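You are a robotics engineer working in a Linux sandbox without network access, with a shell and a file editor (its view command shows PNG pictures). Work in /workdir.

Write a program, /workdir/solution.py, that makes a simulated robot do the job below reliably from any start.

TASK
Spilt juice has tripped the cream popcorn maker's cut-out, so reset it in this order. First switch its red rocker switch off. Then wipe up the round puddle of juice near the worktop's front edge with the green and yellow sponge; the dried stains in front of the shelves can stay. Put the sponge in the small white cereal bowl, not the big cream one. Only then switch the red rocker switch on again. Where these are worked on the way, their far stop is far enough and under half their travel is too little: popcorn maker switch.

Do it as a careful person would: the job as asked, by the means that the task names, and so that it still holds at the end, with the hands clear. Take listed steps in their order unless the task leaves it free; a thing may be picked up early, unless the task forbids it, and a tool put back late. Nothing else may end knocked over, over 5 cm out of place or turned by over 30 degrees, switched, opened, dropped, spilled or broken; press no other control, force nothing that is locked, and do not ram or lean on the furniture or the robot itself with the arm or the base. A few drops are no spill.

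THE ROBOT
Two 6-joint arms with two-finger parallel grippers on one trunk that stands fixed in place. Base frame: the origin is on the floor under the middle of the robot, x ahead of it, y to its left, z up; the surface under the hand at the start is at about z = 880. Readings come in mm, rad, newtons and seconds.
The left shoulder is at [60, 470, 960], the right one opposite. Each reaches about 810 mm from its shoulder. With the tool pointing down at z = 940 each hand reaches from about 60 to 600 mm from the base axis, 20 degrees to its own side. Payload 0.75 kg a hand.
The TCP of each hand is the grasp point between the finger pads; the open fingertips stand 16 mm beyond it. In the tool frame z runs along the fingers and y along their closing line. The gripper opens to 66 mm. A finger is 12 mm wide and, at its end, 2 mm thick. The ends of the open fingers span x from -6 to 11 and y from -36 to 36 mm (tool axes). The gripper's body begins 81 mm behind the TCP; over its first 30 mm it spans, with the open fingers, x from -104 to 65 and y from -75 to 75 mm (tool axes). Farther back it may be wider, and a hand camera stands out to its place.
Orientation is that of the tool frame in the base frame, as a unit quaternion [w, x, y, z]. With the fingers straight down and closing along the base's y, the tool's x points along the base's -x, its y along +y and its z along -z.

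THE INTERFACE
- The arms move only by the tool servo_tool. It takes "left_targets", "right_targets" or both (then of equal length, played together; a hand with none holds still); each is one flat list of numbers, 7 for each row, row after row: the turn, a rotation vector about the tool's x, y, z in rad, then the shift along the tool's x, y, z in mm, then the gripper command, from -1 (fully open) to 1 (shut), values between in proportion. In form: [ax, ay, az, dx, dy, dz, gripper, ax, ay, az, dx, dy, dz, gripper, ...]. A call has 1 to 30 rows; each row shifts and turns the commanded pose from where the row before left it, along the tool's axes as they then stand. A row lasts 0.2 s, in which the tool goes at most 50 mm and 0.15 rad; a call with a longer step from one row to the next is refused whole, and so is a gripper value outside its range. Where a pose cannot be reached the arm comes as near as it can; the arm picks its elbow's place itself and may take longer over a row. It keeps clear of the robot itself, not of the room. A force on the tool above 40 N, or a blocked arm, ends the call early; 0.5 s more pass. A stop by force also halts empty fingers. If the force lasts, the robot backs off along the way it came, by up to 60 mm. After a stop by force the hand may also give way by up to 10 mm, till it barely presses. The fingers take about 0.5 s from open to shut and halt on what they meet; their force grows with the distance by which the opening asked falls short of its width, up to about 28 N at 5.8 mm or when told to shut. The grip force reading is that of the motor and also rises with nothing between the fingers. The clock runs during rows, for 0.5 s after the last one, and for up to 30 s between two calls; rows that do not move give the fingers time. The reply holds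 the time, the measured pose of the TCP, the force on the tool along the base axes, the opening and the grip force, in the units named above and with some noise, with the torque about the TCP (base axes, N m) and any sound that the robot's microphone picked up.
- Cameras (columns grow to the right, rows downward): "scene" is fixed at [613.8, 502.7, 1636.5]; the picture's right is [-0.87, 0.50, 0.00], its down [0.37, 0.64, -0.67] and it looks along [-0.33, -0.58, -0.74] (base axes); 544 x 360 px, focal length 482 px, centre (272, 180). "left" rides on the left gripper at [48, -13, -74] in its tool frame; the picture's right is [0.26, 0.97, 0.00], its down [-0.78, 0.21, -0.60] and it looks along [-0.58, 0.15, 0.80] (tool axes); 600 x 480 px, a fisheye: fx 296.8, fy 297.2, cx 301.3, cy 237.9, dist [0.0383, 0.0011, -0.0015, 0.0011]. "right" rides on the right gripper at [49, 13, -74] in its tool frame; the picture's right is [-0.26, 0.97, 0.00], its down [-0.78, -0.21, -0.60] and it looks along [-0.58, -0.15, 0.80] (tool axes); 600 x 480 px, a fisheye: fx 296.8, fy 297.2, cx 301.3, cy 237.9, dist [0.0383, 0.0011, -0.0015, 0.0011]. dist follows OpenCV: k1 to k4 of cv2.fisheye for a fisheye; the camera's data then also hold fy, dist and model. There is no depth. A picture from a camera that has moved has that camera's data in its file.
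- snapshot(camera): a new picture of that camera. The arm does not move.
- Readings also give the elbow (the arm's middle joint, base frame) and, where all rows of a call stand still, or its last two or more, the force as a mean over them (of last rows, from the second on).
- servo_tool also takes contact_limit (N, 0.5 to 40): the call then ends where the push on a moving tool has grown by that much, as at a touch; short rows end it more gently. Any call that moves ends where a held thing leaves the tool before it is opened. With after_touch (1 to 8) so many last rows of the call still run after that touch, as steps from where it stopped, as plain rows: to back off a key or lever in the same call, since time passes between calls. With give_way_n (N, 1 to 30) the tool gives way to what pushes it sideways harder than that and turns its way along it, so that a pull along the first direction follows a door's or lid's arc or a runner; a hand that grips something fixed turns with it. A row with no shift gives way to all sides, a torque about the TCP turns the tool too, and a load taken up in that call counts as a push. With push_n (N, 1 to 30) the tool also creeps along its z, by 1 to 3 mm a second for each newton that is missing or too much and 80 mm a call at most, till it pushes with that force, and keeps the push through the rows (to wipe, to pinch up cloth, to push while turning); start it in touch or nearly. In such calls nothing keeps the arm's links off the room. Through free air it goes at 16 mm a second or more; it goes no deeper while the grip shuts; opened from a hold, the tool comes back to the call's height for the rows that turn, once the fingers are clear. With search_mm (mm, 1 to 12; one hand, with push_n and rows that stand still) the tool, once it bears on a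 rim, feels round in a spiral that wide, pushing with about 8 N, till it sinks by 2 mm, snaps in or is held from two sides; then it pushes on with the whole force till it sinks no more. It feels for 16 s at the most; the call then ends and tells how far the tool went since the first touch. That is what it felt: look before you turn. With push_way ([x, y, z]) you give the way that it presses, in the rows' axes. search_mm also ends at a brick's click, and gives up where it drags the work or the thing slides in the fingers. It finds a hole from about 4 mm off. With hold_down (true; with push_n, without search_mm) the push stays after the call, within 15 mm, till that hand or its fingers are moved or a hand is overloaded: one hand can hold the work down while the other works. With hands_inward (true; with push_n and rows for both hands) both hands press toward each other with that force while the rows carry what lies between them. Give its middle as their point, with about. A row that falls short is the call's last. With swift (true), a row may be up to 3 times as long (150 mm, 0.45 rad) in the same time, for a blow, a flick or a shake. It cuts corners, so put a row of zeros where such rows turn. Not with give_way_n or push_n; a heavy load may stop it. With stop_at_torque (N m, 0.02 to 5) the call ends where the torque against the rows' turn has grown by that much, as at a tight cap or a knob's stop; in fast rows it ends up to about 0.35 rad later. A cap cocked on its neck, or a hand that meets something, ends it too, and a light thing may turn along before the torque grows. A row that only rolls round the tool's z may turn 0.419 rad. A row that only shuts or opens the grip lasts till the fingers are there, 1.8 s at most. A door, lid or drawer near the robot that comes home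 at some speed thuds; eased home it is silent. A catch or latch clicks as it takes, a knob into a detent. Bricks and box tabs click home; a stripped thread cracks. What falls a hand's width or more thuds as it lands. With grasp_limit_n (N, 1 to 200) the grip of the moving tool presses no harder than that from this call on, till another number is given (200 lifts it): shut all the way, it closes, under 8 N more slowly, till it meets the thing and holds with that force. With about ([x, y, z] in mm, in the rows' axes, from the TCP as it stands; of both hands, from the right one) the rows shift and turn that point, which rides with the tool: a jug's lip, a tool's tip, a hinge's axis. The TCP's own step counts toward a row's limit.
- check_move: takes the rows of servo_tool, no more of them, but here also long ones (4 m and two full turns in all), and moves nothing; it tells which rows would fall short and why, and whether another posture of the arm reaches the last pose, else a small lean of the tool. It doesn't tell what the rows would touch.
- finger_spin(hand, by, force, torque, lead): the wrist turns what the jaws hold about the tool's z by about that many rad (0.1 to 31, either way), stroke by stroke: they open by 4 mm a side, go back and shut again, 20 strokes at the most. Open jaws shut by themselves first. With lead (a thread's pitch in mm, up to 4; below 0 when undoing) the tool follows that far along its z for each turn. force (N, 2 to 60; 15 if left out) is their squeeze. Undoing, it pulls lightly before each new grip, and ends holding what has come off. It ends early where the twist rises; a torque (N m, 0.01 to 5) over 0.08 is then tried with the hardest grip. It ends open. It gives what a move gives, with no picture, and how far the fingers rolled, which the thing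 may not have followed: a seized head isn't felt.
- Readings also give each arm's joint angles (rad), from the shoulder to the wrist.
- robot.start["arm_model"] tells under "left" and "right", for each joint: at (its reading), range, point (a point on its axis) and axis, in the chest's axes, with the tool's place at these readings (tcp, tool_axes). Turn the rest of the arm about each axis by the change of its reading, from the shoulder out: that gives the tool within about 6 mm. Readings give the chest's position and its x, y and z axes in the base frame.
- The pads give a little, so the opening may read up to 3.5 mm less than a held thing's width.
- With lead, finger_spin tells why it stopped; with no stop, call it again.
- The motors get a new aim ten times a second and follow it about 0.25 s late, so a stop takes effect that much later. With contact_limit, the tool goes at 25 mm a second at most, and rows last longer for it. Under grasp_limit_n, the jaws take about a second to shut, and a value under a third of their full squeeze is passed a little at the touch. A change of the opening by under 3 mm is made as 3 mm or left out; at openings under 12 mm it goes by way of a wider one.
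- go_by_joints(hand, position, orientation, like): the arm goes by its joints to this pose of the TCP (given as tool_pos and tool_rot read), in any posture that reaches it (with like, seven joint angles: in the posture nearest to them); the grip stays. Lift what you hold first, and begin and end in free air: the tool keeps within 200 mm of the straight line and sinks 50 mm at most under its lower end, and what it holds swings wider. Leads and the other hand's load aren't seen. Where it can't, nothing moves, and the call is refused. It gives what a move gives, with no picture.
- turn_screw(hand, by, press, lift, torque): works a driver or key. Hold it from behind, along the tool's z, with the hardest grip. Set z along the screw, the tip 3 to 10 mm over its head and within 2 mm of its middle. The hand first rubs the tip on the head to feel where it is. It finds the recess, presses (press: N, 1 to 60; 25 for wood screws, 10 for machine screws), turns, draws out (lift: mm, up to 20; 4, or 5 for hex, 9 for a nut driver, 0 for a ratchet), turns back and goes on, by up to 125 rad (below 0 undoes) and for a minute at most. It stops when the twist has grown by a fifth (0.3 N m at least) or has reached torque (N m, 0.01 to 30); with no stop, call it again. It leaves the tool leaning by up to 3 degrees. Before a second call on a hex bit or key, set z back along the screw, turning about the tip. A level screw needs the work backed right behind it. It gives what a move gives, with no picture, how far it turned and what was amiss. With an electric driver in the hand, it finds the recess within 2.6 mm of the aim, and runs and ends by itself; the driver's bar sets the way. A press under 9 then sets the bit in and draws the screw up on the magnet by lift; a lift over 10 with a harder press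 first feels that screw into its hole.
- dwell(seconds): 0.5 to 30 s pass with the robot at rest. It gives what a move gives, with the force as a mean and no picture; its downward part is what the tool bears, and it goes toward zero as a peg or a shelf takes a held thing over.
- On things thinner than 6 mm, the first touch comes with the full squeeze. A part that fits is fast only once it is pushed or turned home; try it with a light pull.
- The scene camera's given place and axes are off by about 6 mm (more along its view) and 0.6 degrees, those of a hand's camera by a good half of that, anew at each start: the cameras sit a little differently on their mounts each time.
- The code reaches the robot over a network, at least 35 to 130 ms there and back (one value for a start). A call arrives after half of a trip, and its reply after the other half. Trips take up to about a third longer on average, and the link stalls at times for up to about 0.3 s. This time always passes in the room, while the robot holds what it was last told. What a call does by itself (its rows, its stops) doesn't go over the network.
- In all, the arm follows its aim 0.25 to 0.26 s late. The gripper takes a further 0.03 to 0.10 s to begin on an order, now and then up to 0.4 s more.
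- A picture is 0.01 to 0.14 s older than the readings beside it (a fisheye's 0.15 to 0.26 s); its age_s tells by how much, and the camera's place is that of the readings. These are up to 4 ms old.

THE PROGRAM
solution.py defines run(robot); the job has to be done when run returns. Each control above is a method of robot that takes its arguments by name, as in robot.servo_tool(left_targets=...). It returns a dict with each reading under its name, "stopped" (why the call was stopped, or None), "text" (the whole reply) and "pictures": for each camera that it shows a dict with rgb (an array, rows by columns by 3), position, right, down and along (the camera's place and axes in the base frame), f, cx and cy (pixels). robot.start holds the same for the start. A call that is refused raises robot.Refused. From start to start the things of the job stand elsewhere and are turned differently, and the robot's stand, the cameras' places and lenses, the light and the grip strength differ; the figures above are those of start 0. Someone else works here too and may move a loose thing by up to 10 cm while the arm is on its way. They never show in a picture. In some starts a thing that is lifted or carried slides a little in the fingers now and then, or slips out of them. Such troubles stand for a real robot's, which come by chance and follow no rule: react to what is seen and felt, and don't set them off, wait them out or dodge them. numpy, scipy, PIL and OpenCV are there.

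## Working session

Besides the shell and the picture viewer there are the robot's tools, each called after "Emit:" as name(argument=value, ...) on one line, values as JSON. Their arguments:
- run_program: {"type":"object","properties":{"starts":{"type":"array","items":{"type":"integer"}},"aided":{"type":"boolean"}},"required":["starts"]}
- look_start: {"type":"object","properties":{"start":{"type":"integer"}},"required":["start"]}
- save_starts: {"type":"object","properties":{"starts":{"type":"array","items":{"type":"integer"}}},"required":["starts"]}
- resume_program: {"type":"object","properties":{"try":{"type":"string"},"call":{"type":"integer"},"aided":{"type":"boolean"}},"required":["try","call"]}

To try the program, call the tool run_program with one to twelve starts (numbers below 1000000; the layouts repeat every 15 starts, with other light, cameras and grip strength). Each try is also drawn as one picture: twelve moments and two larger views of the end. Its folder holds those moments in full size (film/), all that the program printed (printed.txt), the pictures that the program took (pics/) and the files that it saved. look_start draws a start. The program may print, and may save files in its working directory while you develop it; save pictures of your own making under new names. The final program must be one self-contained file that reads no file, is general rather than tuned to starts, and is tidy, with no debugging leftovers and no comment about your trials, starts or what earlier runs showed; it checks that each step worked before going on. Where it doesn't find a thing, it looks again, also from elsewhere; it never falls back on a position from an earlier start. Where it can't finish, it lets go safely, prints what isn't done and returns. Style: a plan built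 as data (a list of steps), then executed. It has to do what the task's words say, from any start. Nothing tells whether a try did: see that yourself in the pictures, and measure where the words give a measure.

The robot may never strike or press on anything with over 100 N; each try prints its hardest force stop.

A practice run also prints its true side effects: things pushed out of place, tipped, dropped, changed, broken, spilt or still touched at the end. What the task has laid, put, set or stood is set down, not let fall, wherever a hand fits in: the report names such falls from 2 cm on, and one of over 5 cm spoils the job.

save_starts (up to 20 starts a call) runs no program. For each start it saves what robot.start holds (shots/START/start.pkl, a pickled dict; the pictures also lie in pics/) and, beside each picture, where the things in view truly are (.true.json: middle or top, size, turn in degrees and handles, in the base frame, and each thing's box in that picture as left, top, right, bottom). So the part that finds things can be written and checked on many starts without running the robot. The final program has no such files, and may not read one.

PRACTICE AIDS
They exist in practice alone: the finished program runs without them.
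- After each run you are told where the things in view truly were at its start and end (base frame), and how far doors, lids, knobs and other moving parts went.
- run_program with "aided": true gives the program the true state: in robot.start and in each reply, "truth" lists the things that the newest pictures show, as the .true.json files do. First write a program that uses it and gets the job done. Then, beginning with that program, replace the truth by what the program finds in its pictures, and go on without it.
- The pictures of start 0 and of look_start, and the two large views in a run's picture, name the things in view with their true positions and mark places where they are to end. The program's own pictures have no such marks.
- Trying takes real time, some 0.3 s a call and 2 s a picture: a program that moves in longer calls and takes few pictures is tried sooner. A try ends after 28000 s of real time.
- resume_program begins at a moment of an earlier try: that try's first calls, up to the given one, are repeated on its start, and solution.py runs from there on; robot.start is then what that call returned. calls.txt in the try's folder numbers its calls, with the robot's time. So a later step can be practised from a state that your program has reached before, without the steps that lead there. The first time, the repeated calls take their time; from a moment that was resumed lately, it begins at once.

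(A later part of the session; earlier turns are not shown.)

```bash
cd /workdir/w; ls; wc -l src/*; cat build.sh; cat src/dev.py
```

```text
a1.py
a2.py
a3.py
a4.py
a5.py
a6.py
a7.py
a8.py
a9.py
build.sh
devlib.py
devload.py
e2.py
geo.py
lg.sh
m1.png
m2.png
m3.png
mont.py
plot.py
rep.sh
src
src_v1
t1.py
t2.py
t3.py
t4.py
tab.py
vv.py
zoom.py
   64 src/dev.py
  137 src/p1_view.py
  322 src/p2_find.py
  162 src/p3_arm.py
  424 src/p4_job.py
   45 src/p5_plan.py
  121 src/x_grip.py
   34 src/x_id.py
   19 src/x_look.py
   57 src/x_press.py
 1385 total
#!/bin/bash
cd /workdir/w/src; cat p[0-9]_*.py > ../../solution.py; for f in "$@"; do cat $f.py >> ../../solution.py; done; python3 -m py_compile ../../solution.py && wc -l ../../solution.py


# DEV ONLY
import pickle as _pk, functools as _ft
import builtins as _b
_LOG = open('log.txt', 'w', buffering=1)
def print(*a):
    _b.print(*a, file=_LOG)
    if not str(a[0]).startswith(' ') and not str(a[0]).endswith(': done') and not str(a[0]).startswith('REP'): _b.print('%.0fs' % _S['clock'], str(a[0])[:110])
np.set_printoptions(precision=1, suppress=True, linewidth=200)
_S = {'n': 0, 'truth': {}, 'clock': 0}
class _Rob:
    def __init__(s, r): s.r = r; s.start = r.start; s.Refused = r.Refused; s._t(r.start)
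    def _t(s, x):
        for t in x.get('truth') or []: _S['truth'][t['name']] = t
        _S['clock'] = x.get('clock', _S['clock']); return x
    def snapshot(s, camera):
        x = s._t(s.r.snapshot(camera=camera)); _S['pic'] = x['pictures'][camera]; _S['n'] += 1
        if camera == 'scene': _pk.dump(dict(cam=_S['pic'], side='scene', truth=dict(_S['truth'])), open('v%03d.pkl' % _S['n'], 'wb'))
        return x
    def dwell(s, **k): return s._t(s.r.dwell(**k))
    def servo_tool(s, **k):
        x = s._t(s.r.servo_tool(**k)); sd = 'left' if 'left_targets' in k else 'right'
        o = {a: b for a, b in k.items() if 'targets' not in a and a != 'push_way'}
        print('      mv %.0f' % x['clock'], sd[0], len(k[sd + '_targets']) // 7, np.array(x[sd + '_tool_pos']), 'F', np.array(x[sd + '_contact_force']), 'gap', x[sd + '_finger_gap'], x[sd + '_finger_force'], o or '', (x['stopped'] or '').split(';')[0].replace('stopped', 'STOP'), ('HEARD ' + str(x['heard'])) if x.get('heard') else '')
        return x
_look = Arm.look
def _look2(self):
    v = _look(self)
    _pk.dump(dict(cam=_S['pic'], side=self.side, p=self.tcp, R=self.axes, gap=self.gap, mount=self.mount_error, lean=self.lean, truth=dict(_S['truth']), hold=self.hold), open('v%03d.pkl' % _S['n'], 'wb'))
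    return v
Arm.look = _look2
def _fmt(r):
    if isinstance(r, dict):
        return ' '.join('%s=%s' % (k, np.degrees(Rotation.from_matrix(v).as_rotvec())[:2] if k == 'lean' else round(float(np.degrees(v)), 1) if k in ('yaw', 'tilt') else v if isinstance(v, np.ndarray) else round(float(v), 2)) for k, v in r.items())
    return str(r)
def _wrapf(name, tname):
    f = globals()[name]
    def g(view, *a, **k):
        r = f(view, *a, **k); t = _S['truth'].get(tname, {})
        print('   v%03d' % _S['n'], 'scene' if view.dist is None else 'hand', name, _fmt(r), '| true', t.get('pivot', t.get('centre', '')), t.get('now', t.get('top_z', '')))
        return r
    globals()[name] = g
for _n, _t in (('find_switch', 'popcorn maker switch'), ('rough_switch', 'popcorn maker switch'), ('find_sponge', 'sponge'), ('find_bowl', 'cereal bowl'), ('find_bowl_near', 'cereal bowl'), ('find_puddle', ''), ('find_fingertips', '')): _wrapf(_n, _t)
def _wrapm(name):
    f = getattr(Job, name)
    def g(self, *a, **k):
        print(' >', name, '%.0fs' % _S['clock'], *[x.side if isinstance(x, Arm) else getattr(x, '__name__', None) or (round(float(np.degrees(x))) if isinstance(x, float) and abs(x) < 7 else tuple(round(float(y), 2) for y in x) if isinstance(x, tuple) else x) for x in a])
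        return f(self, *a, **k)
    setattr(Job, name, g)
for _n in ('pick_up', 'carry', 'set_down', 'pass_over', 'clear_hands', 'let_go', 'straddle', 'wipe', 'worktop_is_dry', 'put_in_bowl', 'sponge_is_in_bowl', 'work_switch'): _wrapm(_n)
_sf = Job.sight_fingertip
def _sf2(self, arm, grasp):
    r = _sf(self, arm, grasp); print('   tip', r); return r
Job.sight_fingertip = _sf2
_lg = Job.let_go
def _lg2(self, arm, level):
    if arm.hold:
        arm.look(); t = _S['truth'].get('sponge', {}); print('   RELEASE level', level, 'tcp', arm.tcp, 'sag %.1f' % arm.hold.sag, t.get('centre'), t.get('top_z'))
    _lg(self, arm, level); t = _S['truth'].get('sponge', {}); print('   RELEASED', t.get('centre'), t.get('top_z'))
Job.let_go = _lg2
_run = run
def run(robot):
    _run(_Rob(robot))
```

```bash
cd /workdir/w; cat src/p3_arm.py src/p4_job.py src/p5_plan.py
```

```text
# --------------------------------------------------------------------------- the arms

STILL = np.zeros(6)
GRIP_LIMIT = 9.0
LEAST_SQUEEZE = 1.2                                    # resting fingers that press less hold nothing
SLACK = 0.05                                           # the angle by which friction lets the shoulder trail, both ways
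WRIST = 200.0                                          # from the wrist's centre to the TCP
STRETCH = 590.0                                        # the farthest that the wrist is sent from the shoulder
HAND = np.array([                                      # the hand as balls: x, y, z, radius (tool frame)
    [4, 35, 8, 8], [4, -35, 8, 8], [4, 42, -15, 15], [4, -42, -15, 15],
    [14, 48, -42, 17], [14, -48, -42, 17], [-8, 48, -42, 17], [-8, -48, -42, 17],
    [0, 48, -95, 34], [0, -48, -95, 34], [0, 0, -100, 38], [0, 0, -150, 38], [0, 0, -200, 45],
    [52, 0, -76, 20], [-88, 0, -120, 36]], float)


class Setback(Exception):
    """Something went wrong that another try may put right."""


def attitude(yaw, tilt):
    """The fingers pointing down, then swung by `tilt` toward the heading `yaw`; they close across it."""
    return turn(yaw * UP) @ turn([0, -tilt, 0]) @ np.diag([-1.0, 1.0, -1.0])


def wrapped(angle):
    return (angle + np.pi) % (2 * np.pi) - np.pi


def clearance(balls, posts):
    """The least gap between balls (x, y, z, radius) and upright posts (x, y, top, radius)."""
    balls, posts = np.asarray(balls)[:, None], np.asarray(posts)[None]
    aside = np.linalg.norm(balls[..., :2] - posts[..., :2], axis=2) - posts[..., 3]
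    above = balls[..., 2] - posts[..., 2]
    apart = np.hypot(np.maximum(aside, 0), np.maximum(above, 0)) + np.minimum(np.maximum(aside, above), 0)
    return (apart - balls[..., 3]).min()


def hand_balls(tcp, axes):
    return np.c_[tcp + HAND[:, :3] @ axes.T, HAND[:, 3]]


def line(start, end, pace):
    """Poses on the straight way, at most `pace` mm apart, with a soft start and end."""
    shift, twist = end[0] - start[0], Rotation.from_matrix(start[1].T @ end[1]).as_rotvec()
    count = int(np.ceil(max(np.linalg.norm(shift) / pace, np.linalg.norm(twist) / 0.11, 1)))
    return [(start[0] + share * shift, start[1] @ turn(share * twist)) for share in np.r_[(np.arange(count) + 0.5) / count, 1]]


class Arm:
    """One arm with its gripper and camera. Moves go from the measured pose, so each mends the last one's error."""

    def __init__(self, robot, side):
        self.robot, self.side = robot, side
        self.sign = 1.0 if side == "left" else -1.0
        self.shoulder = np.array([60.0, self.sign * 470.0, 960.0])
        self.opening = OPENING                         # as asked of the fingers
        self.mount_error = None                        # of the camera, in the tool frame
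        self.lean = np.eye(3)                          # takes the hand's true attitude to the one read
        self.hold = None                               # how it holds the sponge
        self._read(robot.start)

    def _read(self, reply):
        self.tcp = np.array(reply[f"{self.side}_tool_pos"], float)
        self.axes = Rotation.from_quat(np.roll(reply[f"{self.side}_tool_rot"], -1)).as_matrix()
        self.gap, self.squeeze = reply[f"{self.side}_finger_gap"], reply[f"{self.side}_finger_force"]

    def bearing(self, place):
        return np.arctan2(place[1] - self.shoulder[1], place[0] - self.shoulder[0])

    def spare_reach(self, tcp, axes):
        return STRETCH - np.linalg.norm(tcp - WRIST * axes[:, 2] - self.shoulder)

    def within_reach(self, tcp, axes):
        """The TCP drawn back, at the same height, as far as the arm needs."""
        wrist = tcp - WRIST * axes[:, 2] - self.shoulder
        beyond = np.hypot(*wrist[:2]) - np.sqrt(STRETCH ** 2 - wrist[2] ** 2)
        return tcp - max(beyond, 0) * unit(wrist * [1, 1, 0])

    def send(self, rows, **options):
        """Plays the rows; tells whether to their end. Foam that gives in the grip can pass for a slip and end them early."""
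        grip = 1 - 2 * self.opening / OPENING
        for first in range(0, len(rows), 30):
            flat = [float(value) for row in rows[first:first + 30] for value in (*row, grip)]
            reply = self.robot.servo_tool(**{f"{self.side}_targets": flat}, **options)
            self._read(reply)
            if self.hold and self.squeeze < LEAST_SQUEEZE:
                self.hold = None
                raise Setback("the sponge slipped out of the fingers")
            if reply["stopped"] and "left the tool" not in reply["stopped"]:
                raise Setback(f"the {self.side} arm {reply['stopped']}")
            if reply["stopped"]:
                return False
        return True

    def nudge(self, shift):
        """A short, slow shift of the command, which leaves the joints' friction on the side where it is."""
        count = int(np.linalg.norm(shift) / 4) + 1
        self.send([np.r_[0, 0, 0, shift @ self.axes / count]] * count)

    def raised(self, pose, share):
        """The pose with the whole arm swung up about the shoulder by this share of the joint's slack."""
        tcp, axes = pose
        swing = turn(share * SLACK * unit(np.cross(tcp - WRIST * axes[:, 2] - self.shoulder, UP)))
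        return self.shoulder + swing @ (tcp - self.shoulder), swing @ axes

    def go_through(self, poses):
        """Passes through the poses a little high and then lets down, so that the sticky shoulder never leaves it low."""
        path = [(self.tcp, self.axes), *poses]
        path = [path[0], *(self.raised(pose, 1) for pose in path), *(self.raised(path[-1], s) for s in (0.6, 0.25, 0))]
        return self.send([np.r_[Rotation.from_matrix(axes.T @ next_axes).as_rotvec(), (next_tcp - tcp) @ axes]
                          for (tcp, axes), (next_tcp, next_axes) in zip(path, path[1:])])

    def move(self, tcp, axes=None, pace=28.0):
        axes = self.axes if axes is None else axes
        aim = (self.within_reach(np.asarray(tcp, float), axes), axes)
        if not any(self.go_through(line((self.tcp, self.axes), aim, pace)) for _ in range(5)):
            raise Setback("the sponge keeps sliding in the fingers")

    def settle(self, tcp, axes, within=3.0, pace=28.0):
        """Moves, and moves again while the soft joints leave the tool off its aim."""
        for _ in range(4):
            self.move(tcp, axes, pace)
            if np.linalg.norm(self.within_reach(tcp, axes) - self.tcp) < within:
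                return

    def run_up(self, tcp, axes, way):
        """Backs off and comes in along `way`, so that the joints' friction always ends up on the same side."""
        back = (tcp - 25 * way, axes)
        self.go_through([*line((self.tcp, self.axes), back, 15), *line(back, (tcp, axes), 9)])

    def open_to(self, opening):
        self.opening = opening
        if abs(self.gap - opening) > 2:
            any(self.send([STILL] * 3, grasp_limit_n=GRIP_LIMIT) for _ in range(6))

    def look(self):
        """A picture from the hand's camera, placed by where the fingertips truly are."""
        self._read(self.robot.dwell(seconds=0.5))
        view = View(self.robot.snapshot(camera=self.side)["pictures"][self.side])
        if self.mount_error is None and self.gap > OPENING - 1:
            self.mount_error = find_fingertips(view, self.tcp, self.axes)
        if self.mount_error is not None:
            view.pos = view.pos - self.axes @ self.mount_error
        view.ride_on(self.tcp, self.lean)
        return view

    def point_at(self, place, distance, yaw, tilt):
        axes = attitude(yaw, tilt)
        self.move(place - distance * axes[:, 2], axes)

    def park(self):
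        """Goes up and back to the arm's own side, looking at the middle of the worktop."""
        if self.tcp[2] < WORKTOP + 130:
            self.move([*self.tcp[:2], WORKTOP + 150])
        axes = attitude(-self.sign * np.radians(35), np.radians(25))
        if self.sign * self.tcp[1] > 400:
            lane = attitude(0.0, np.radians(10))
            self.move([220, self.tcp[1], WORKTOP + 240], lane)
            self.move([220, self.sign * 340, WORKTOP + 240], lane)
        self.move([290, self.sign * 240, WORKTOP + 240], axes)


# --------------------------------------------------------------------------- the job

ROLL = np.radians(7.5)                                 # of the hand as it goes down round the sponge, one finger first
GRIP_DEPTH = 17.5                                      # of that finger's tip under the sponge's top
HOLD_HEIGHT = 20.0                                     # of the fingertips' middle over the sponge's underside
SQUEEZED = 47.0                                        # the opening that holds the sponge
LAST_GAP = 9.0                                         # left under the sponge at release, so that it slides out of the fingers
WIPE_RADIUS = 24.0
BOWL_REST = 23.0                                       # height of the sponge's underside as it lies in the bowl
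TILTS = np.radians(np.arange(0, 51, 5))
ENOUGH = 25.0                                          # more room or spare reach than this is no better
VEER = np.radians(10)                                  # a pressing right hand gives way to the left

Grasp = namedtuple("Grasp", "yaw tilt side")           # side: of the finger that goes first, along the tool's y
Hold = namedtuple("Hold", "yaw tilt sag")              # sag: by how much the TCP reads high
Press = namedtuple("Press", "aim climb tilt depth")    # up the rocker's face; slope of the way; of the hand; past the touch
PRESSES = {False: Press(-14.5, np.radians(-15), np.radians(50), 11.0), True: Press(13.0, np.radians(8), np.radians(72), 12.0)}


def holding_pose(bottom, yaw, tilt):
    """The TCP and true attitude of a hand that holds the sponge with its underside's middle at `bottom`."""
    axes = attitude(yaw, tilt)
    return bottom + HOLD_HEIGHT * UP - axes @ [(TIP_NEAR + TIP_FAR) / 2, 0, TIP_END], axes


def on_worktop(place, height=0.0):
    return np.array([place[0], place[1], WORKTOP + height])


class Job:
    """What is known of the worktop, and the steps of the job with their checks."""

    def __init__(self, robot):
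        self.robot = robot
        self.right, self.left = Arm(robot, "right"), Arm(robot, "left")
        self.arms = (self.right, self.left)
        self.switch = self.sponge = self.puddle = self.bowl = None
        self.juice = None

    # ---- looking

    def scene(self):
        return View(self.robot.snapshot(camera="scene")["pictures"]["scene"])

    def views(self, arms):
        """Pictures from the fixed camera and these hands; if more are asked for, from other places too."""
        yield self.scene()
        for arm in arms:
            yield arm.look()
        for x, y in ((380, 40), (520, 140), (330, 230)):
            for arm in arms:
                if not arm.hold and not self.other(arm).hold:
                    place = on_worktop([x, arm.sign * y])
                    arm.point_at(place, 270, 0.6 * arm.bearing(place), np.radians(25 + (x - 380) / 10))
                    view = arm.look()
                    arm.park()
                    yield view

    def search(self, name, finder, arms):
        found = next(filter(None, map(finder, self.views(arms))), None)
        if found is None:
            raise Setback(f"the {name} is not to be seen")
        return found

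    def other(self, arm):
        return self.left if arm is self.right else self.right

    def look_round(self):
        for arm in self.arms:
            arm.park()
        self.switch = self.search("switch", rough_switch, [self.right])
        self.sponge = self.search("sponge", find_sponge, self.arms)
        self.bowl = self.search("cereal bowl", find_bowl, self.arms[::-1])
        puddles = [p for p in map(find_puddle, [self.scene(), self.right.look(), self.left.look()]) if p]
        self.puddle = max(puddles, key=lambda p: p["whole"]) if puddles else self.search("puddle", find_puddle, self.arms)
        self.juice = self.puddle["middle"]

    def all_found(self):
        return all(arm.mount_error is not None for arm in self.arms)

    # ---- room for the hand

    def posts(self, bowl=True):
        """What stands on the worktop, as upright posts (x, y, top, radius)."""
        maker = self.switch["pivot"] + 73 * heading(self.switch["yaw"])
        posts = [[*maker[:2], WORKTOP + 300, 75], [maker[0], maker[1] + 70, WORKTOP + 300, 50],
                 [maker[0] - 180, maker[1] - 310, WORKTOP + 400, 80]]
        return posts + [[*self.bowl["rim"][:2], WORKTOP + BOWL_HEIGHT, BOWL_RADIUS]] * bowl

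    def ease(self, arm, bottom, yaw, tilt, play=0.0, rise=40.0, bowl=True):
        """How easily the arm holds the sponge so, `play` to any side and `rise` higher; below 0 it can't."""
        tcp, axes = holding_pose(bottom, yaw, tilt)
        balls = np.r_[hand_balls(tcp, axes), [[*(bottom + 16 * UP + s * heading(yaw)), 30] for s in (-18, 18)]]
        room = clearance(balls, self.posts(bowl)) - play
        reach = arm.spare_reach(tcp + rise * UP, axes) - play
        twist = abs(wrapped(yaw - arm.bearing(bottom)))
        return min(room, ENOUGH) + min(reach, ENOUGH) + 3 * min(room, reach, 0) - ENOUGH - 4 * twist ** 2 - 12 * tilt

    def best_yaw(self, arm, bottom, tilt, yaws=None, **options):
        yaws = arm.bearing(bottom) + np.radians(np.arange(-75, 76, 15)) if yaws is None else yaws
        return max((self.ease(arm, bottom, yaw, tilt, **options), yaw) for yaw in yaws)

    def at_sponge(self, arm, tilt):
        return self.best_yaw(arm, on_worktop(self.sponge["top"]), tilt, self.sponge["yaw"] + np.array([0, np.pi]))

    def at_juice(self, arm, tilt):
        return self.best_yaw(arm, on_worktop(self.juice), tilt, play=WIPE_RADIUS, rise=10)

    def at_bowl(self, arm, tilt):
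        return self.best_yaw(arm, on_worktop(self.bowl["rim"], BOWL_REST), tilt, rise=25, bowl=False)

    # ---- the switch

    def see_switch(self):
        found = find_switch(self.right.look(), self.switch["yaw"])
        self.switch = found or self.switch
        return found

    def follow_switch(self):
        before = self.switch["pivot"]
        if not (self.see_switch() or self.see_switch()) or np.linalg.norm(self.switch["pivot"] - before) > 20:
            raise Setback("the switch is no longer where it was")

    def press_pose(self, on, back, swing, tilt):
        """The TCP, true attitude and way of a press on the rocker's raised end, `back` mm short of it."""
        press, yaw = PRESSES[on], self.switch["yaw"]
        face = rocker_axes(yaw, -np.sign(press.aim) * ROCKER_TILT)
        way = heading(yaw - VEER) * np.cos(press.climb) + UP * np.sin(press.climb)
        axes = attitude(yaw + swing, tilt)
        spot = self.switch["pivot"] + face @ [press.aim, -1.5, ROCKER[2]]
        return spot - back * way - axes @ [TIP_FAR, 0, TIP_END], axes, way

    def press_stance(self, on):
        """The swing and tilt of the hand, as near to the best ones as room and reach allow."""
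< truncated lines 299-319 >
...elf.switch["pivot"] - pivot) < 25:
                return self.switch["on"] == on
        raise Setback("the switch can't be made out from close by")

    def work_switch(self, on):
        """Lines the fingertips up with the rocker's raised end and taps it; a slow push would tip the light maker."""
        if self.switch_is(on):
            return
        arm, stance = self.right, self.press_stance(on)
        for back, above in ((55, 25), (35, 0)):
            tcp, axes, _ = self.press_pose(on, back, *stance)
            arm.move(tcp + above * UP, self.switch["lean"] @ axes, pace=15)
            self.follow_switch()
        for attempt in range(12):
            tcp, axes, way = self.press_pose(on, 17, *stance)
            arm.run_up(tcp, self.switch["lean"] @ axes, way)
            self.follow_switch()
            ahead = self.press_pose(on, 0, *stance)[0] - arm.tcp
            if np.linalg.norm(np.cross(ahead, way)) < 1.5 + 0.1 * attempt:
                break
        else:
            raise Setback("the fingers won't line up with the switch")
        arm.open_to(0)
        stroke = np.r_[0, 0, 0, way @ arm.axes]
        arm.send([(ahead @ way + PRESSES[on].depth) * stroke, STILL, STILL, *[-15 * stroke] * 4])

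    # ---- picking the sponge up

    def sight_sponge(self, arm, last=None):
        """Looks at the sponge under the hand; tells how far it lies from where it was taken to be."""
        found = find_sponge(arm.look(), last)
        if found is None:
            raise Setback("the sponge is no longer under the hand")
        moved = np.linalg.norm((found["top"] - self.sponge["top"])[:2])
        self.sponge, arm.lean = found, found["lean"]
        return moved

    def along_sponge(self, yaw):
        """The heading along the sponge that is nearest to `yaw`."""
        return yaw + wrapped(2 * (self.sponge["yaw"] - yaw)) / 2

    def flank(self, grasp):
        """The middle of the top edge that the first finger passes, and the ways along it, out from it and up."""
        ways = turn(self.along_sponge(grasp.yaw) * UP) * [1, grasp.side, 1]
        return self.sponge["top"] + SPONGE[1] / 2 * ways[:, 1], ways

    def flank_pose(self, arm, grasp, out, up):
        """The pose, as read, that has the first fingertip so far out from that edge and above it."""
        edge, ways = self.flank(grasp)
        axes = turn(-grasp.side * ROLL * ways[:, 0]) @ attitude(self.along_sponge(grasp.yaw), grasp.tilt)
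        return edge + ways @ [-3, out, up] - axes @ [TIP_NEAR, grasp.side * OPENING / 2, TIP_END], arm.lean @ axes

    def sight_fingertip(self, arm, grasp):
        """Looks how far the first fingertip is along that edge, out from it and above it."""
        if self.sight_sponge(arm, self.sponge) > 20:
            raise Setback("the sponge was moved")
        edge, ways = self.flank(grasp)
        return (arm.tcp + arm.lean.T @ arm.axes @ [TIP_NEAR, grasp.side * OPENING / 2, TIP_END] - edge) @ ways

    def hover_over_sponge(self, arm, tilt):
        """Brings the open fingers just over the sponge, the first one well clear of its flank; returns the grasp."""
        for _ in range(4):
            yaw = self.at_sponge(arm, tilt)[1]
            tcp, axes = holding_pose(on_worktop(self.sponge["top"], 85) - 25 * heading(yaw), yaw, tilt)
            arm.settle(tcp, arm.lean @ axes, within=10)
            if self.sight_sponge(arm) < 30:
                break
        grasp = Grasp(yaw, tilt, np.sign(wrapped(yaw - arm.bearing(self.sponge["top"]))) or 1)
        arm.move(*self.flank_pose(arm, grasp, 6, 35), pace=12)
        self.sight_fingertip(arm, grasp)
        for _ in range(6):
            arm.run_up(*self.flank_pose(arm, grasp, 6, 7), -UP)
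            along, out, up = self.sight_fingertip(arm, grasp)
            twist = Rotation.from_matrix(arm.axes.T @ self.flank_pose(arm, grasp, 0, 0)[1]).magnitude()
            if abs(along + 3) < 7 and 3.5 < out < 10 and up > -3 and twist < 0.05:
                return grasp
        raise Setback("the fingers won't line up with the sponge")

    def straddle(self, arm, grasp):
        """The open fingers clear the sponge by very little: the first goes down beside it and pushes it, which makes room for the other."""
        lean, ways = arm.lean, self.flank(grasp)[1]
        place = (arm.tcp - self.flank_pose(arm, grasp, 0, 0)[0]) @ ways
        for axis, aim, enough in ((2, -3.0, -1.5), (1, -1.5, 2.4), (2, -GRIP_DEPTH, 2.5 - GRIP_DEPTH)):
            for _ in range(5):
                if place[axis] < enough:
                    break
                arm.nudge((aim - place[axis]) * ways[:, axis])
                place = self.sight_fingertip(arm, grasp)
            if place[axis] > enough or Rotation.from_matrix(arm.lean.T @ lean).magnitude() > np.radians(6):
                arm.lean = lean
                raise Setback("a finger has caught on the sponge")
        arm.lean = lean

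    def pick_up(self, arm, tilt):
        arm.open_to(OPENING)
        grasp = self.hover_over_sponge(arm, tilt)
        try:
            self.straddle(arm, grasp)
            arm.open_to(SQUEEZED)
            if arm.squeeze < 2 * LEAST_SQUEEZE:
                raise Setback("the fingers did not close on the sponge")
        except Setback:
            self.let_go(arm, WORKTOP)
            raise
        tcp, axes = holding_pose(on_worktop(self.sponge["top"]), self.along_sponge(grasp.yaw), tilt)
        arm.hold = Hold(self.along_sponge(grasp.yaw), tilt, arm.tcp[2] - tcp[2])
        arm.move(arm.tcp + 25 * UP, pace=10)

    # ---- carrying it and putting it down

    def bring(self, arm, bottom, within=5.0, pace=10.0):
        """Moves the held sponge's underside straight to `bottom`."""
        tcp, axes = holding_pose(bottom + arm.hold.sag * UP, arm.hold.yaw, arm.hold.tilt)
        arm.settle(tcp, arm.lean @ axes, within, pace)

    def carry(self, arm, place, yaw):
        """Takes the held sponge over `place`: low down, unless the bowl is there or on the way."""
        start = arm.tcp + TIP_END * arm.axes[:, 2]
        way = [[*(start + share * (place - start))[:2], 0, SPONGE[0] / 2 + 25] for share in np.linspace(0, 1, 15)]
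        height = 25 if clearance(way, self.posts()[-1:]) > 0 else BOWL_HEIGHT + 30
        if start[2] - HOLD_HEIGHT < WORKTOP + height - 10:
            self.bring(arm, on_worktop(start, height), within=10, pace=15)
        arm.hold = arm.hold._replace(yaw=yaw)
        self.bring(arm, on_worktop(place, height), within=8, pace=20)

    def set_down(self, arm, bottom):
        self.bring(arm, bottom + (LAST_GAP + 12) * UP)
        self.bring(arm, bottom + LAST_GAP * UP, within=4, pace=6)
        self.let_go(arm, bottom[2])

    def let_go(self, arm, level):
        """Opens and lifts the hand. A sponge that clings to one finger is pinned on `level` by the other and drawn off."""
        arm.hold = None
        top = np.r_[arm.tcp[:2], level + SPONGE[2] + TIP_END]
        for _ in range(4):
            arm.open_to(OPENING)
            sizes = []
            for height in (20, 40):
                arm.move(top + height * UP, pace=8)
                sizes.append((sponge_colour(arm.look()) > 0.5).mean())
            if sizes[1] < max(0.88 * sizes[0], 0.06):
                return
            arm.open_to(SQUEEZED)
            arm.move(top - 16 * UP, pace=8)
        raise Setback("the sponge clings to the fingers")

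    def pass_over(self, giver, use):
        """Lays the held sponge where the other hand can take it for its use."""
        taker = self.other(giver)
        uses = sorted(((use(taker, tilt)[0], tilt) for tilt in TILTS), reverse=True)[:3]

        def merit(option):
            bottom, yaw = option
            if self.juice is not None and np.linalg.norm((bottom - self.juice)[:2]) < 95:
                return -np.inf
            taking = max(min(self.best_yaw(taker, bottom, tilt, [yaw, yaw + np.pi], rise=60)[0], ease)
                         for ease, tilt in uses)
            giving = self.ease(giver, bottom, yaw, giver.hold.tilt)
            return min(giving, taking) + 0.2 * (giving + taking)

        spots = [on_worktop([self.puddle["middle"][0] + x, y]) for x in range(-75, 91, 25) for y in range(-120, 121, 30)]
        bottom, yaw = max(itertools.product(spots, -giver.sign * np.radians([0, 30, 60, 75, 90, 120])), key=merit)
        self.carry(giver, bottom, yaw)
        self.set_down(giver, bottom)
        giver.park()

    def holder(self):
        return next((arm for arm in self.arms if arm.hold), None)

    def fetch_sponge(self, use):
        """Gets the sponge into a hand that is well placed for `use`; returns that arm."""
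        for _ in range(2):
            holder = self.holder()
            if holder:
                best = max(self.arms, key=lambda arm: max(use(arm, tilt)[0] for tilt in TILTS))
                if holder is best or use(holder, holder.hold.tilt)[0] > 0:
                    return holder
                self.pass_over(holder, use)
            self.sponge = self.search("sponge", find_sponge, self.arms)
            ease, arm, tilt = max(((min(self.at_sponge(arm, tilt)[0], use(arm, tilt)[0]), arm, tilt)
                                   for arm in self.arms for tilt in TILTS), key=lambda option: option[0])
            if ease < -15:
                _, arm, tilt = max(((self.at_sponge(arm, tilt)[0], arm, tilt)
                                    for arm in self.arms for tilt in TILTS[3:]), key=lambda option: option[0])
            self.other(arm).park()
            self.pick_up(arm, tilt)
            if ease >= -15:
                return arm
        raise Setback("no hand can take the sponge there")

    # ---- wiping

    def wipe(self):
        arm = self.fetch_sponge(self.at_juice)
        self.carry(arm, self.juice, self.at_juice(arm, arm.hold.tilt)[1])
        self.bring(arm, on_worktop(self.juice), within=8, pace=8)
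        angles = np.arange(0, 6 * np.pi + 0.01, np.pi / 6)
        radii = WIPE_RADIUS * np.minimum(np.minimum(angles, angles[::-1]) / (np.pi / 2), 1)
        path = np.array([radius * heading(angle) for radius, angle in zip(radii, angles)])
        rows = [np.r_[0, 0, 0, step @ arm.axes] for step in np.diff(path, axis=0)]
        arm.send([STILL] * 4 + rows, push_n=3, push_way=[float(v) for v in -UP @ arm.axes])
        self.bring(arm, on_worktop(self.juice, 25), within=8, pace=12)

    def worktop_is_dry(self):
        """Looks where the puddle was; what is left of it becomes the next aim."""
        arm = self.holder()
        if arm:
            self.carry(arm, self.puddle["middle"] + [-20, arm.sign * 150, 0], arm.hold.yaw)
        for view in self.views(self.arms):
            juice, points = juice_map(view)
            near = np.linalg.norm((points - self.puddle["middle"])[..., :2], axis=2) < self.puddle["radius"] + 25
            wet = cv2.morphologyEx((near & (juice > 0.5)).astype(np.uint8), cv2.MORPH_OPEN, np.ones((2, 2))) > 0
            if wet.sum() * CELL ** 2 > 20:
                self.juice = points[wet].mean(axis=0)
                return False
            if view.dist is not None and np.isnan(juice[near]).mean() < 0.05:
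                self.juice = None
                return True
        self.juice = None
        return True

    # ---- the bowl

    def sight_bowl(self, view):
        """Looks for the bowl near its last place; tells how far from there it is."""
        found = find_bowl_near(view, self.bowl["rim"])
        if found is None:
            raise Setback("the bowl is no longer under the hand")
        moved = np.linalg.norm((found["rim"] - self.bowl["rim"])[:2])
        self.bowl = found
        return moved

    def put_in_bowl(self):
        if not self.holder():
            self.bowl = self.search("cereal bowl", find_bowl, self.arms[::-1])
        arm = self.fetch_sponge(self.at_bowl)
        for _ in range(5):
            self.carry(arm, self.bowl["rim"], self.at_bowl(arm, arm.hold.tilt)[1])
            if self.sight_bowl(arm.look()) < 12:
                return self.set_down(arm, on_worktop(self.bowl["rim"], BOWL_REST))
        raise Setback("the hand won't line up with the bowl")

    def sponge_is_in_bowl(self):
        arm = min(self.arms, key=lambda arm: np.linalg.norm(arm.tcp - self.bowl["rim"]))
        arm.point_at(self.bowl["rim"], 130, arm.bearing(self.bowl["rim"]), np.radians(35))
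        view = arm.look()
        arm.park()
        self.sight_bowl(view)
        colour, points = top_down(view, unhidden(view, sponge_colour(view)), WORKTOP + BOWL_REST + SPONGE[2])
        inside = np.linalg.norm((points - self.bowl["rim"])[..., :2], axis=2) < BOWL_RADIUS
        return np.nansum(colour[inside]) * CELL ** 2 > 0.7 * SPONGE[0] * SPONGE[1]

    # ---- starting afresh, and ending

    def clear_hands(self):
        """Puts the sponge, if it is held, back where it was taken, and parks both hands open."""
        arm = self.holder()
        if arm:
            self.carry(arm, self.sponge["top"], self.at_sponge(arm, arm.hold.tilt)[1])
            self.set_down(arm, on_worktop(self.sponge["top"]))
        for arm in self.arms:
            arm.open_to(OPENING)
            arm.park()


def rough_switch(view):
    patches = view.dist is not None and red_patches(view)
    return patches and {"pivot": on_worktop(patches[0][0], SWITCH_HEIGHT) + [ROCKER[2], 0, 0], "yaw": 0.0}


# --------------------------------------------------------------------------- the plan

Step = namedtuple("Step", "name act check arguments tries")

PLAN = [
    Step("find the switch, the puddle, the sponge and the bowl", Job.look_round, Job.all_found, (), 3),
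    Step("switch the popcorn maker off", Job.work_switch, Job.switch_is, (False,), 5),
    Step("wipe up the puddle", Job.wipe, Job.worktop_is_dry, (), 8),
    Step("put the sponge in the cereal bowl", Job.put_in_bowl, Job.sponge_is_in_bowl, (), 8),
    Step("switch the popcorn maker on", Job.work_switch, Job.switch_is, (True,), 5),
]


def carry_out(job, step):
    """Does one step till its check holds; tells whether it did."""
    troubled = False
    for _ in range(step.tries):
        try:
            if troubled:
                job.clear_hands()
            step.act(job, *step.arguments)
            if step.check(job, *step.arguments):
                return True
            print(f"{step.name}: not done yet")
            troubled = False
        except (Setback, job.robot.Refused) as trouble:
            print(f"{step.name}: {trouble}")
            troubled = True
    return False


def run(robot):
    job = Job(robot)
    for number, step in enumerate(PLAN):
        if not carry_out(job, step):
            print("Not done: " + "; ".join(left.name for left in PLAN[number:]))
            break
        print(f"{step.name}: done")
    for _ in range(3):
        try:
            return job.clear_hands()
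        except (Setback, robot.Refused) as trouble:
            print(f"clear the hands: {trouble}")
```

```bash
cd /workdir/w; cat src/p1_view.py; sed -n 125,165p src/p4_job.py
```

```text
import itertools
from collections import namedtuple

import cv2
import numpy as np
from scipy.optimize import least_squares
from scipy.spatial.transform import Rotation

UP = np.array([0.0, 0.0, 1.0])


def turn(rotvec):
    return Rotation.from_rotvec(rotvec).as_matrix()


def unit(v):
    return v / np.linalg.norm(v, axis=-1, keepdims=True)


def heading(yaw):
    return np.array([np.cos(yaw), np.sin(yaw), 0.0])


class View:
    """One picture, with its camera's lens and place.

    The camera's place is already set right for `lean`; it may still be turned about `hinge` by some `doubt` radians.
    """

    def __init__(self, picture):
        self.raw = picture["rgb"].astype(np.float32)
        self.pos = np.array(picture["position"], float)
        axes = np.array([picture["right"], picture["down"], picture["along"]], float).T
        self.axes = Rotation.from_matrix(axes).as_matrix()
        self.focal = np.array([picture["f"], picture.get("fy", picture["f"])])
        self.centre = np.array([picture["cx"], picture["cy"]])
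        self.dist = picture["dist"] if picture.get("model") == "fisheye" else None
        self.hinge, self.lean, self.doubt = self.pos, np.eye(3), 0.003
        self.rgb = self._balanced()
        self.grey = self.rgb.mean(axis=2)

    def _balanced(self):
        """Scales the colours so that the grey worktop reads about (1, 1, 1)."""
        pixels = cv2.blur(self.raw, (5, 5))[::4, ::4].reshape(-1, 3)
        level = pixels.mean(axis=1)
        plain = (level > 0.5 * np.percentile(level, 85)) & (np.ptp(pixels, axis=1) < 0.3 * level)
        return self.raw / np.median(pixels[plain] if plain.any() else pixels + 1, axis=0)

    def ride_on(self, tcp, lean):
        """Marks the camera as a hand's, whose attitude is read with this lean."""
        self.hinge, self.lean, self.doubt = tcp, lean, 0.06
        self.pos, self.axes = tcp + (self.pos - tcp) @ lean, lean.T @ self.axes

    def _stretch(self, angle):
        return 1 + sum(k * angle ** (2 * i + 2) for i, k in enumerate(self.dist))

    def project(self, points):
        q = (np.asarray(points, float) - self.pos) @ self.axes
        if self.dist is None:
            return q[..., :2] / np.maximum(q[..., 2:], 1e-3) * self.focal + self.centre
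        radius = np.maximum(np.linalg.norm(q[..., :2], axis=-1, keepdims=True), 1e-9)
        angle = np.arctan2(radius, q[..., 2:])
        return q[..., :2] / radius * angle * self._stretch(angle) * self.focal + self.centre

    def rays(self, pixels):
        xy = (np.asarray(pixels, float) - self.centre) / self.focal
        radius = np.maximum(np.linalg.norm(xy, axis=-1, keepdims=True), 1e-9)
        angle = np.arctan(radius)
        if self.dist is not None:
            for _ in range(10):
                angle = radius / self._stretch(angle)
        return np.concatenate([xy / radius * np.sin(angle), np.cos(angle)], axis=-1) @ self.axes.T

    def on_level(self, pixels, z):
        """Where the pixels' rays meet the level plane at height z."""
        rays = self.rays(pixels)
        return self.pos + rays * (z - self.pos[2]) / np.minimum(rays[..., 2:], -1e-3)

    def sample(self, image, pixels):
        """The image's values at these pixels; NaN outside the picture."""
        flat = np.clip(pixels, -1e4, 1e4).astype(np.float32).reshape(-1, pixels.shape[-2], 2)
        values = cv2.remap(image.astype(np.float32), flat, None, cv2.INTER_LINEAR,
                           borderMode=cv2.BORDER_CONSTANT, borderValue=(np.nan,) * 4)
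        return values.reshape(pixels.shape[:-1] + image.shape[2:])


def fit_outline(view, parts, start, spread, reaches, spots=None):
    """Fits a model's outlines, and the camera's lean, to the edges in the picture.

    Each part is (image, least step, outline): the image falls off across that
    outline, and outline(parameters) gives points on it and, beside each, a point
    a little outside. `spots` is (pixels, points(parameters)) for marks already found.
    Returns the parameters, the lean (the turn that takes the camera's true attitude
    to the one read) and the share of each outline that lies on an edge.
    """
    start, spread = np.r_[start, 0.0, 0.0], np.r_[spread, view.doubt, view.doubt]

    def pixels_of(model, p):
        return view.project(view.hinge + (np.array(model(p[:-2])) - view.hinge) @ turn([p[-2], p[-1], 0]).T)

    def misfits(p):
        return [((pixels_of(outline, p)[0] - edges) * normals).sum(axis=1) for outline, edges, normals in found]

    def cost(p):
        off = np.nan_to_num(np.concatenate([[0.0], *misfits(p)])) / slack
        marks = 2 * (pixels_of(spots[1], p) - spots[0]).ravel() if spots else []
        return np.r_[0.5 * np.sign(off) * np.sqrt(np.log1p(off ** 2)), marks, (p - start) / spread]

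    best = start
    for reach in reaches:
        found, slack = [], max(0.7, reach / 3)
        for image, least_step, outline in parts if reach else []:
            pixels, beside = pixels_of(outline, best)
            normals = edge_normals(pixels, beside - pixels)
            found.append((outline, nearest_edges(view, image, pixels, normals, reach, least_step), normals))
        best = least_squares(cost, best, x_scale=spread, max_nfev=25).x
    shares = [float(np.mean(np.abs(misfit) < 1.5)) for misfit in misfits(best)]
    return best[:-2], view.lean @ turn([best[-2], best[-1], 0]), shares


def nearest_edges(view, image, pixels, normals, reach, least_step):
    """Where the image falls off most within `reach` along each normal; NaN where it doesn't."""
    offsets = np.arange(-reach - 1.5, reach + 1.6, 0.25)
    profile = view.sample(image, pixels[:, None] + normals[:, None] * offsets[:, None])
    fall, offsets = np.nan_to_num(profile[:, :-12] - profile[:, 12:]), offsets[6:-6]
    top, peak = fall.max(axis=1), offsets[fall.argmax(axis=1)]
    weight = np.maximum(fall - 0.6 * top[:, None], 1e-9) * (np.abs(offsets - peak[:, None]) < 2.5)
    shift = np.where(top > least_step, weight @ offsets / weight.sum(axis=1), np.nan)
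    return pixels + normals * shift[:, None]


def edge_normals(pixels, outward):
    """Unit normals of a chain of pixels, on the side that `outward` points to."""
    ahead, behind = np.roll(pixels, -1, axis=0) - pixels, pixels - np.roll(pixels, 1, axis=0)
    nearer = np.linalg.norm(ahead, axis=1) < np.linalg.norm(behind, axis=1)
    normals = unit(np.where(nearer[:, None], ahead, behind)[:, ::-1] * [1, -1] + 1e-9)
    return normals * np.sign((normals * outward).sum(axis=1, keepdims=True))

    def press_pose(self, on, back, swing, tilt):
        """The TCP, true attitude and way of a press on the rocker's raised end, `back` mm short of it."""
        press, yaw = PRESSES[on], self.switch["yaw"]
        face = rocker_axes(yaw, -np.sign(press.aim) * ROCKER_TILT)
        way = heading(yaw - VEER) * np.cos(press.climb) + UP * np.sin(press.climb)
        axes = attitude(yaw + swing, tilt)
        spot = self.switch["pivot"] + face @ [press.aim, -1.5, ROCKER[2]]
        return spot - back * way - axes @ [TIP_FAR, 0, TIP_END], axes, way

    def press_stance(self, on):
        """The swing and tilt of the hand, as near to the best ones as room and reach allow."""
        best = PRESSES[on].tilt
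        posts = self.posts()[2:] + ([] if on else [[*self.sponge["top"][:2], WORKTOP + SPONGE[2], 45]])

        def merit(stance):
            poses = [self.press_pose(on, back, *stance)[:2] for back in (-10, 45)]
            room = min(12, *(clearance(hand_balls(*pose)[2:], posts) for pose in poses))
            return room + 2 * min(self.right.spare_reach(*poses[0]), 0) - 15 * abs(stance[0]) - 40 * abs(stance[1] - best)

        return max(itertools.product(np.radians([0, -10, 10, -20, 20, -30, 30]), best + np.radians([0, -5, 5])), key=merit)

    def switch_is(self, on):
        """Looks at the rocker from some 10 cm before and above it."""
        arm = self.right
        arm.open_to(OPENING)
        for _ in range(3):
            yaw, pivot = self.switch["yaw"], self.switch["pivot"]
            arm.settle(pivot - 120 * heading(yaw) + 75 * UP, attitude(yaw, np.radians(50)), within=10)
            if not self.see_switch():
                arm.park()
                self.switch = self.search("switch", rough_switch, [arm])
            elif np.linalg.norm(self.switch["pivot"] - pivot) < 25:
                return self.switch["on"] == on
        raise Setback("the switch can't be made out from close by")

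    def work_switch(self, on):
        """Lines the fingertips up with the rocker's raised end and taps it; a slow push would tip the light maker."""
        if self.switch_is(on):
            return
        arm, stance = self.right, self.press_stance(on)
```

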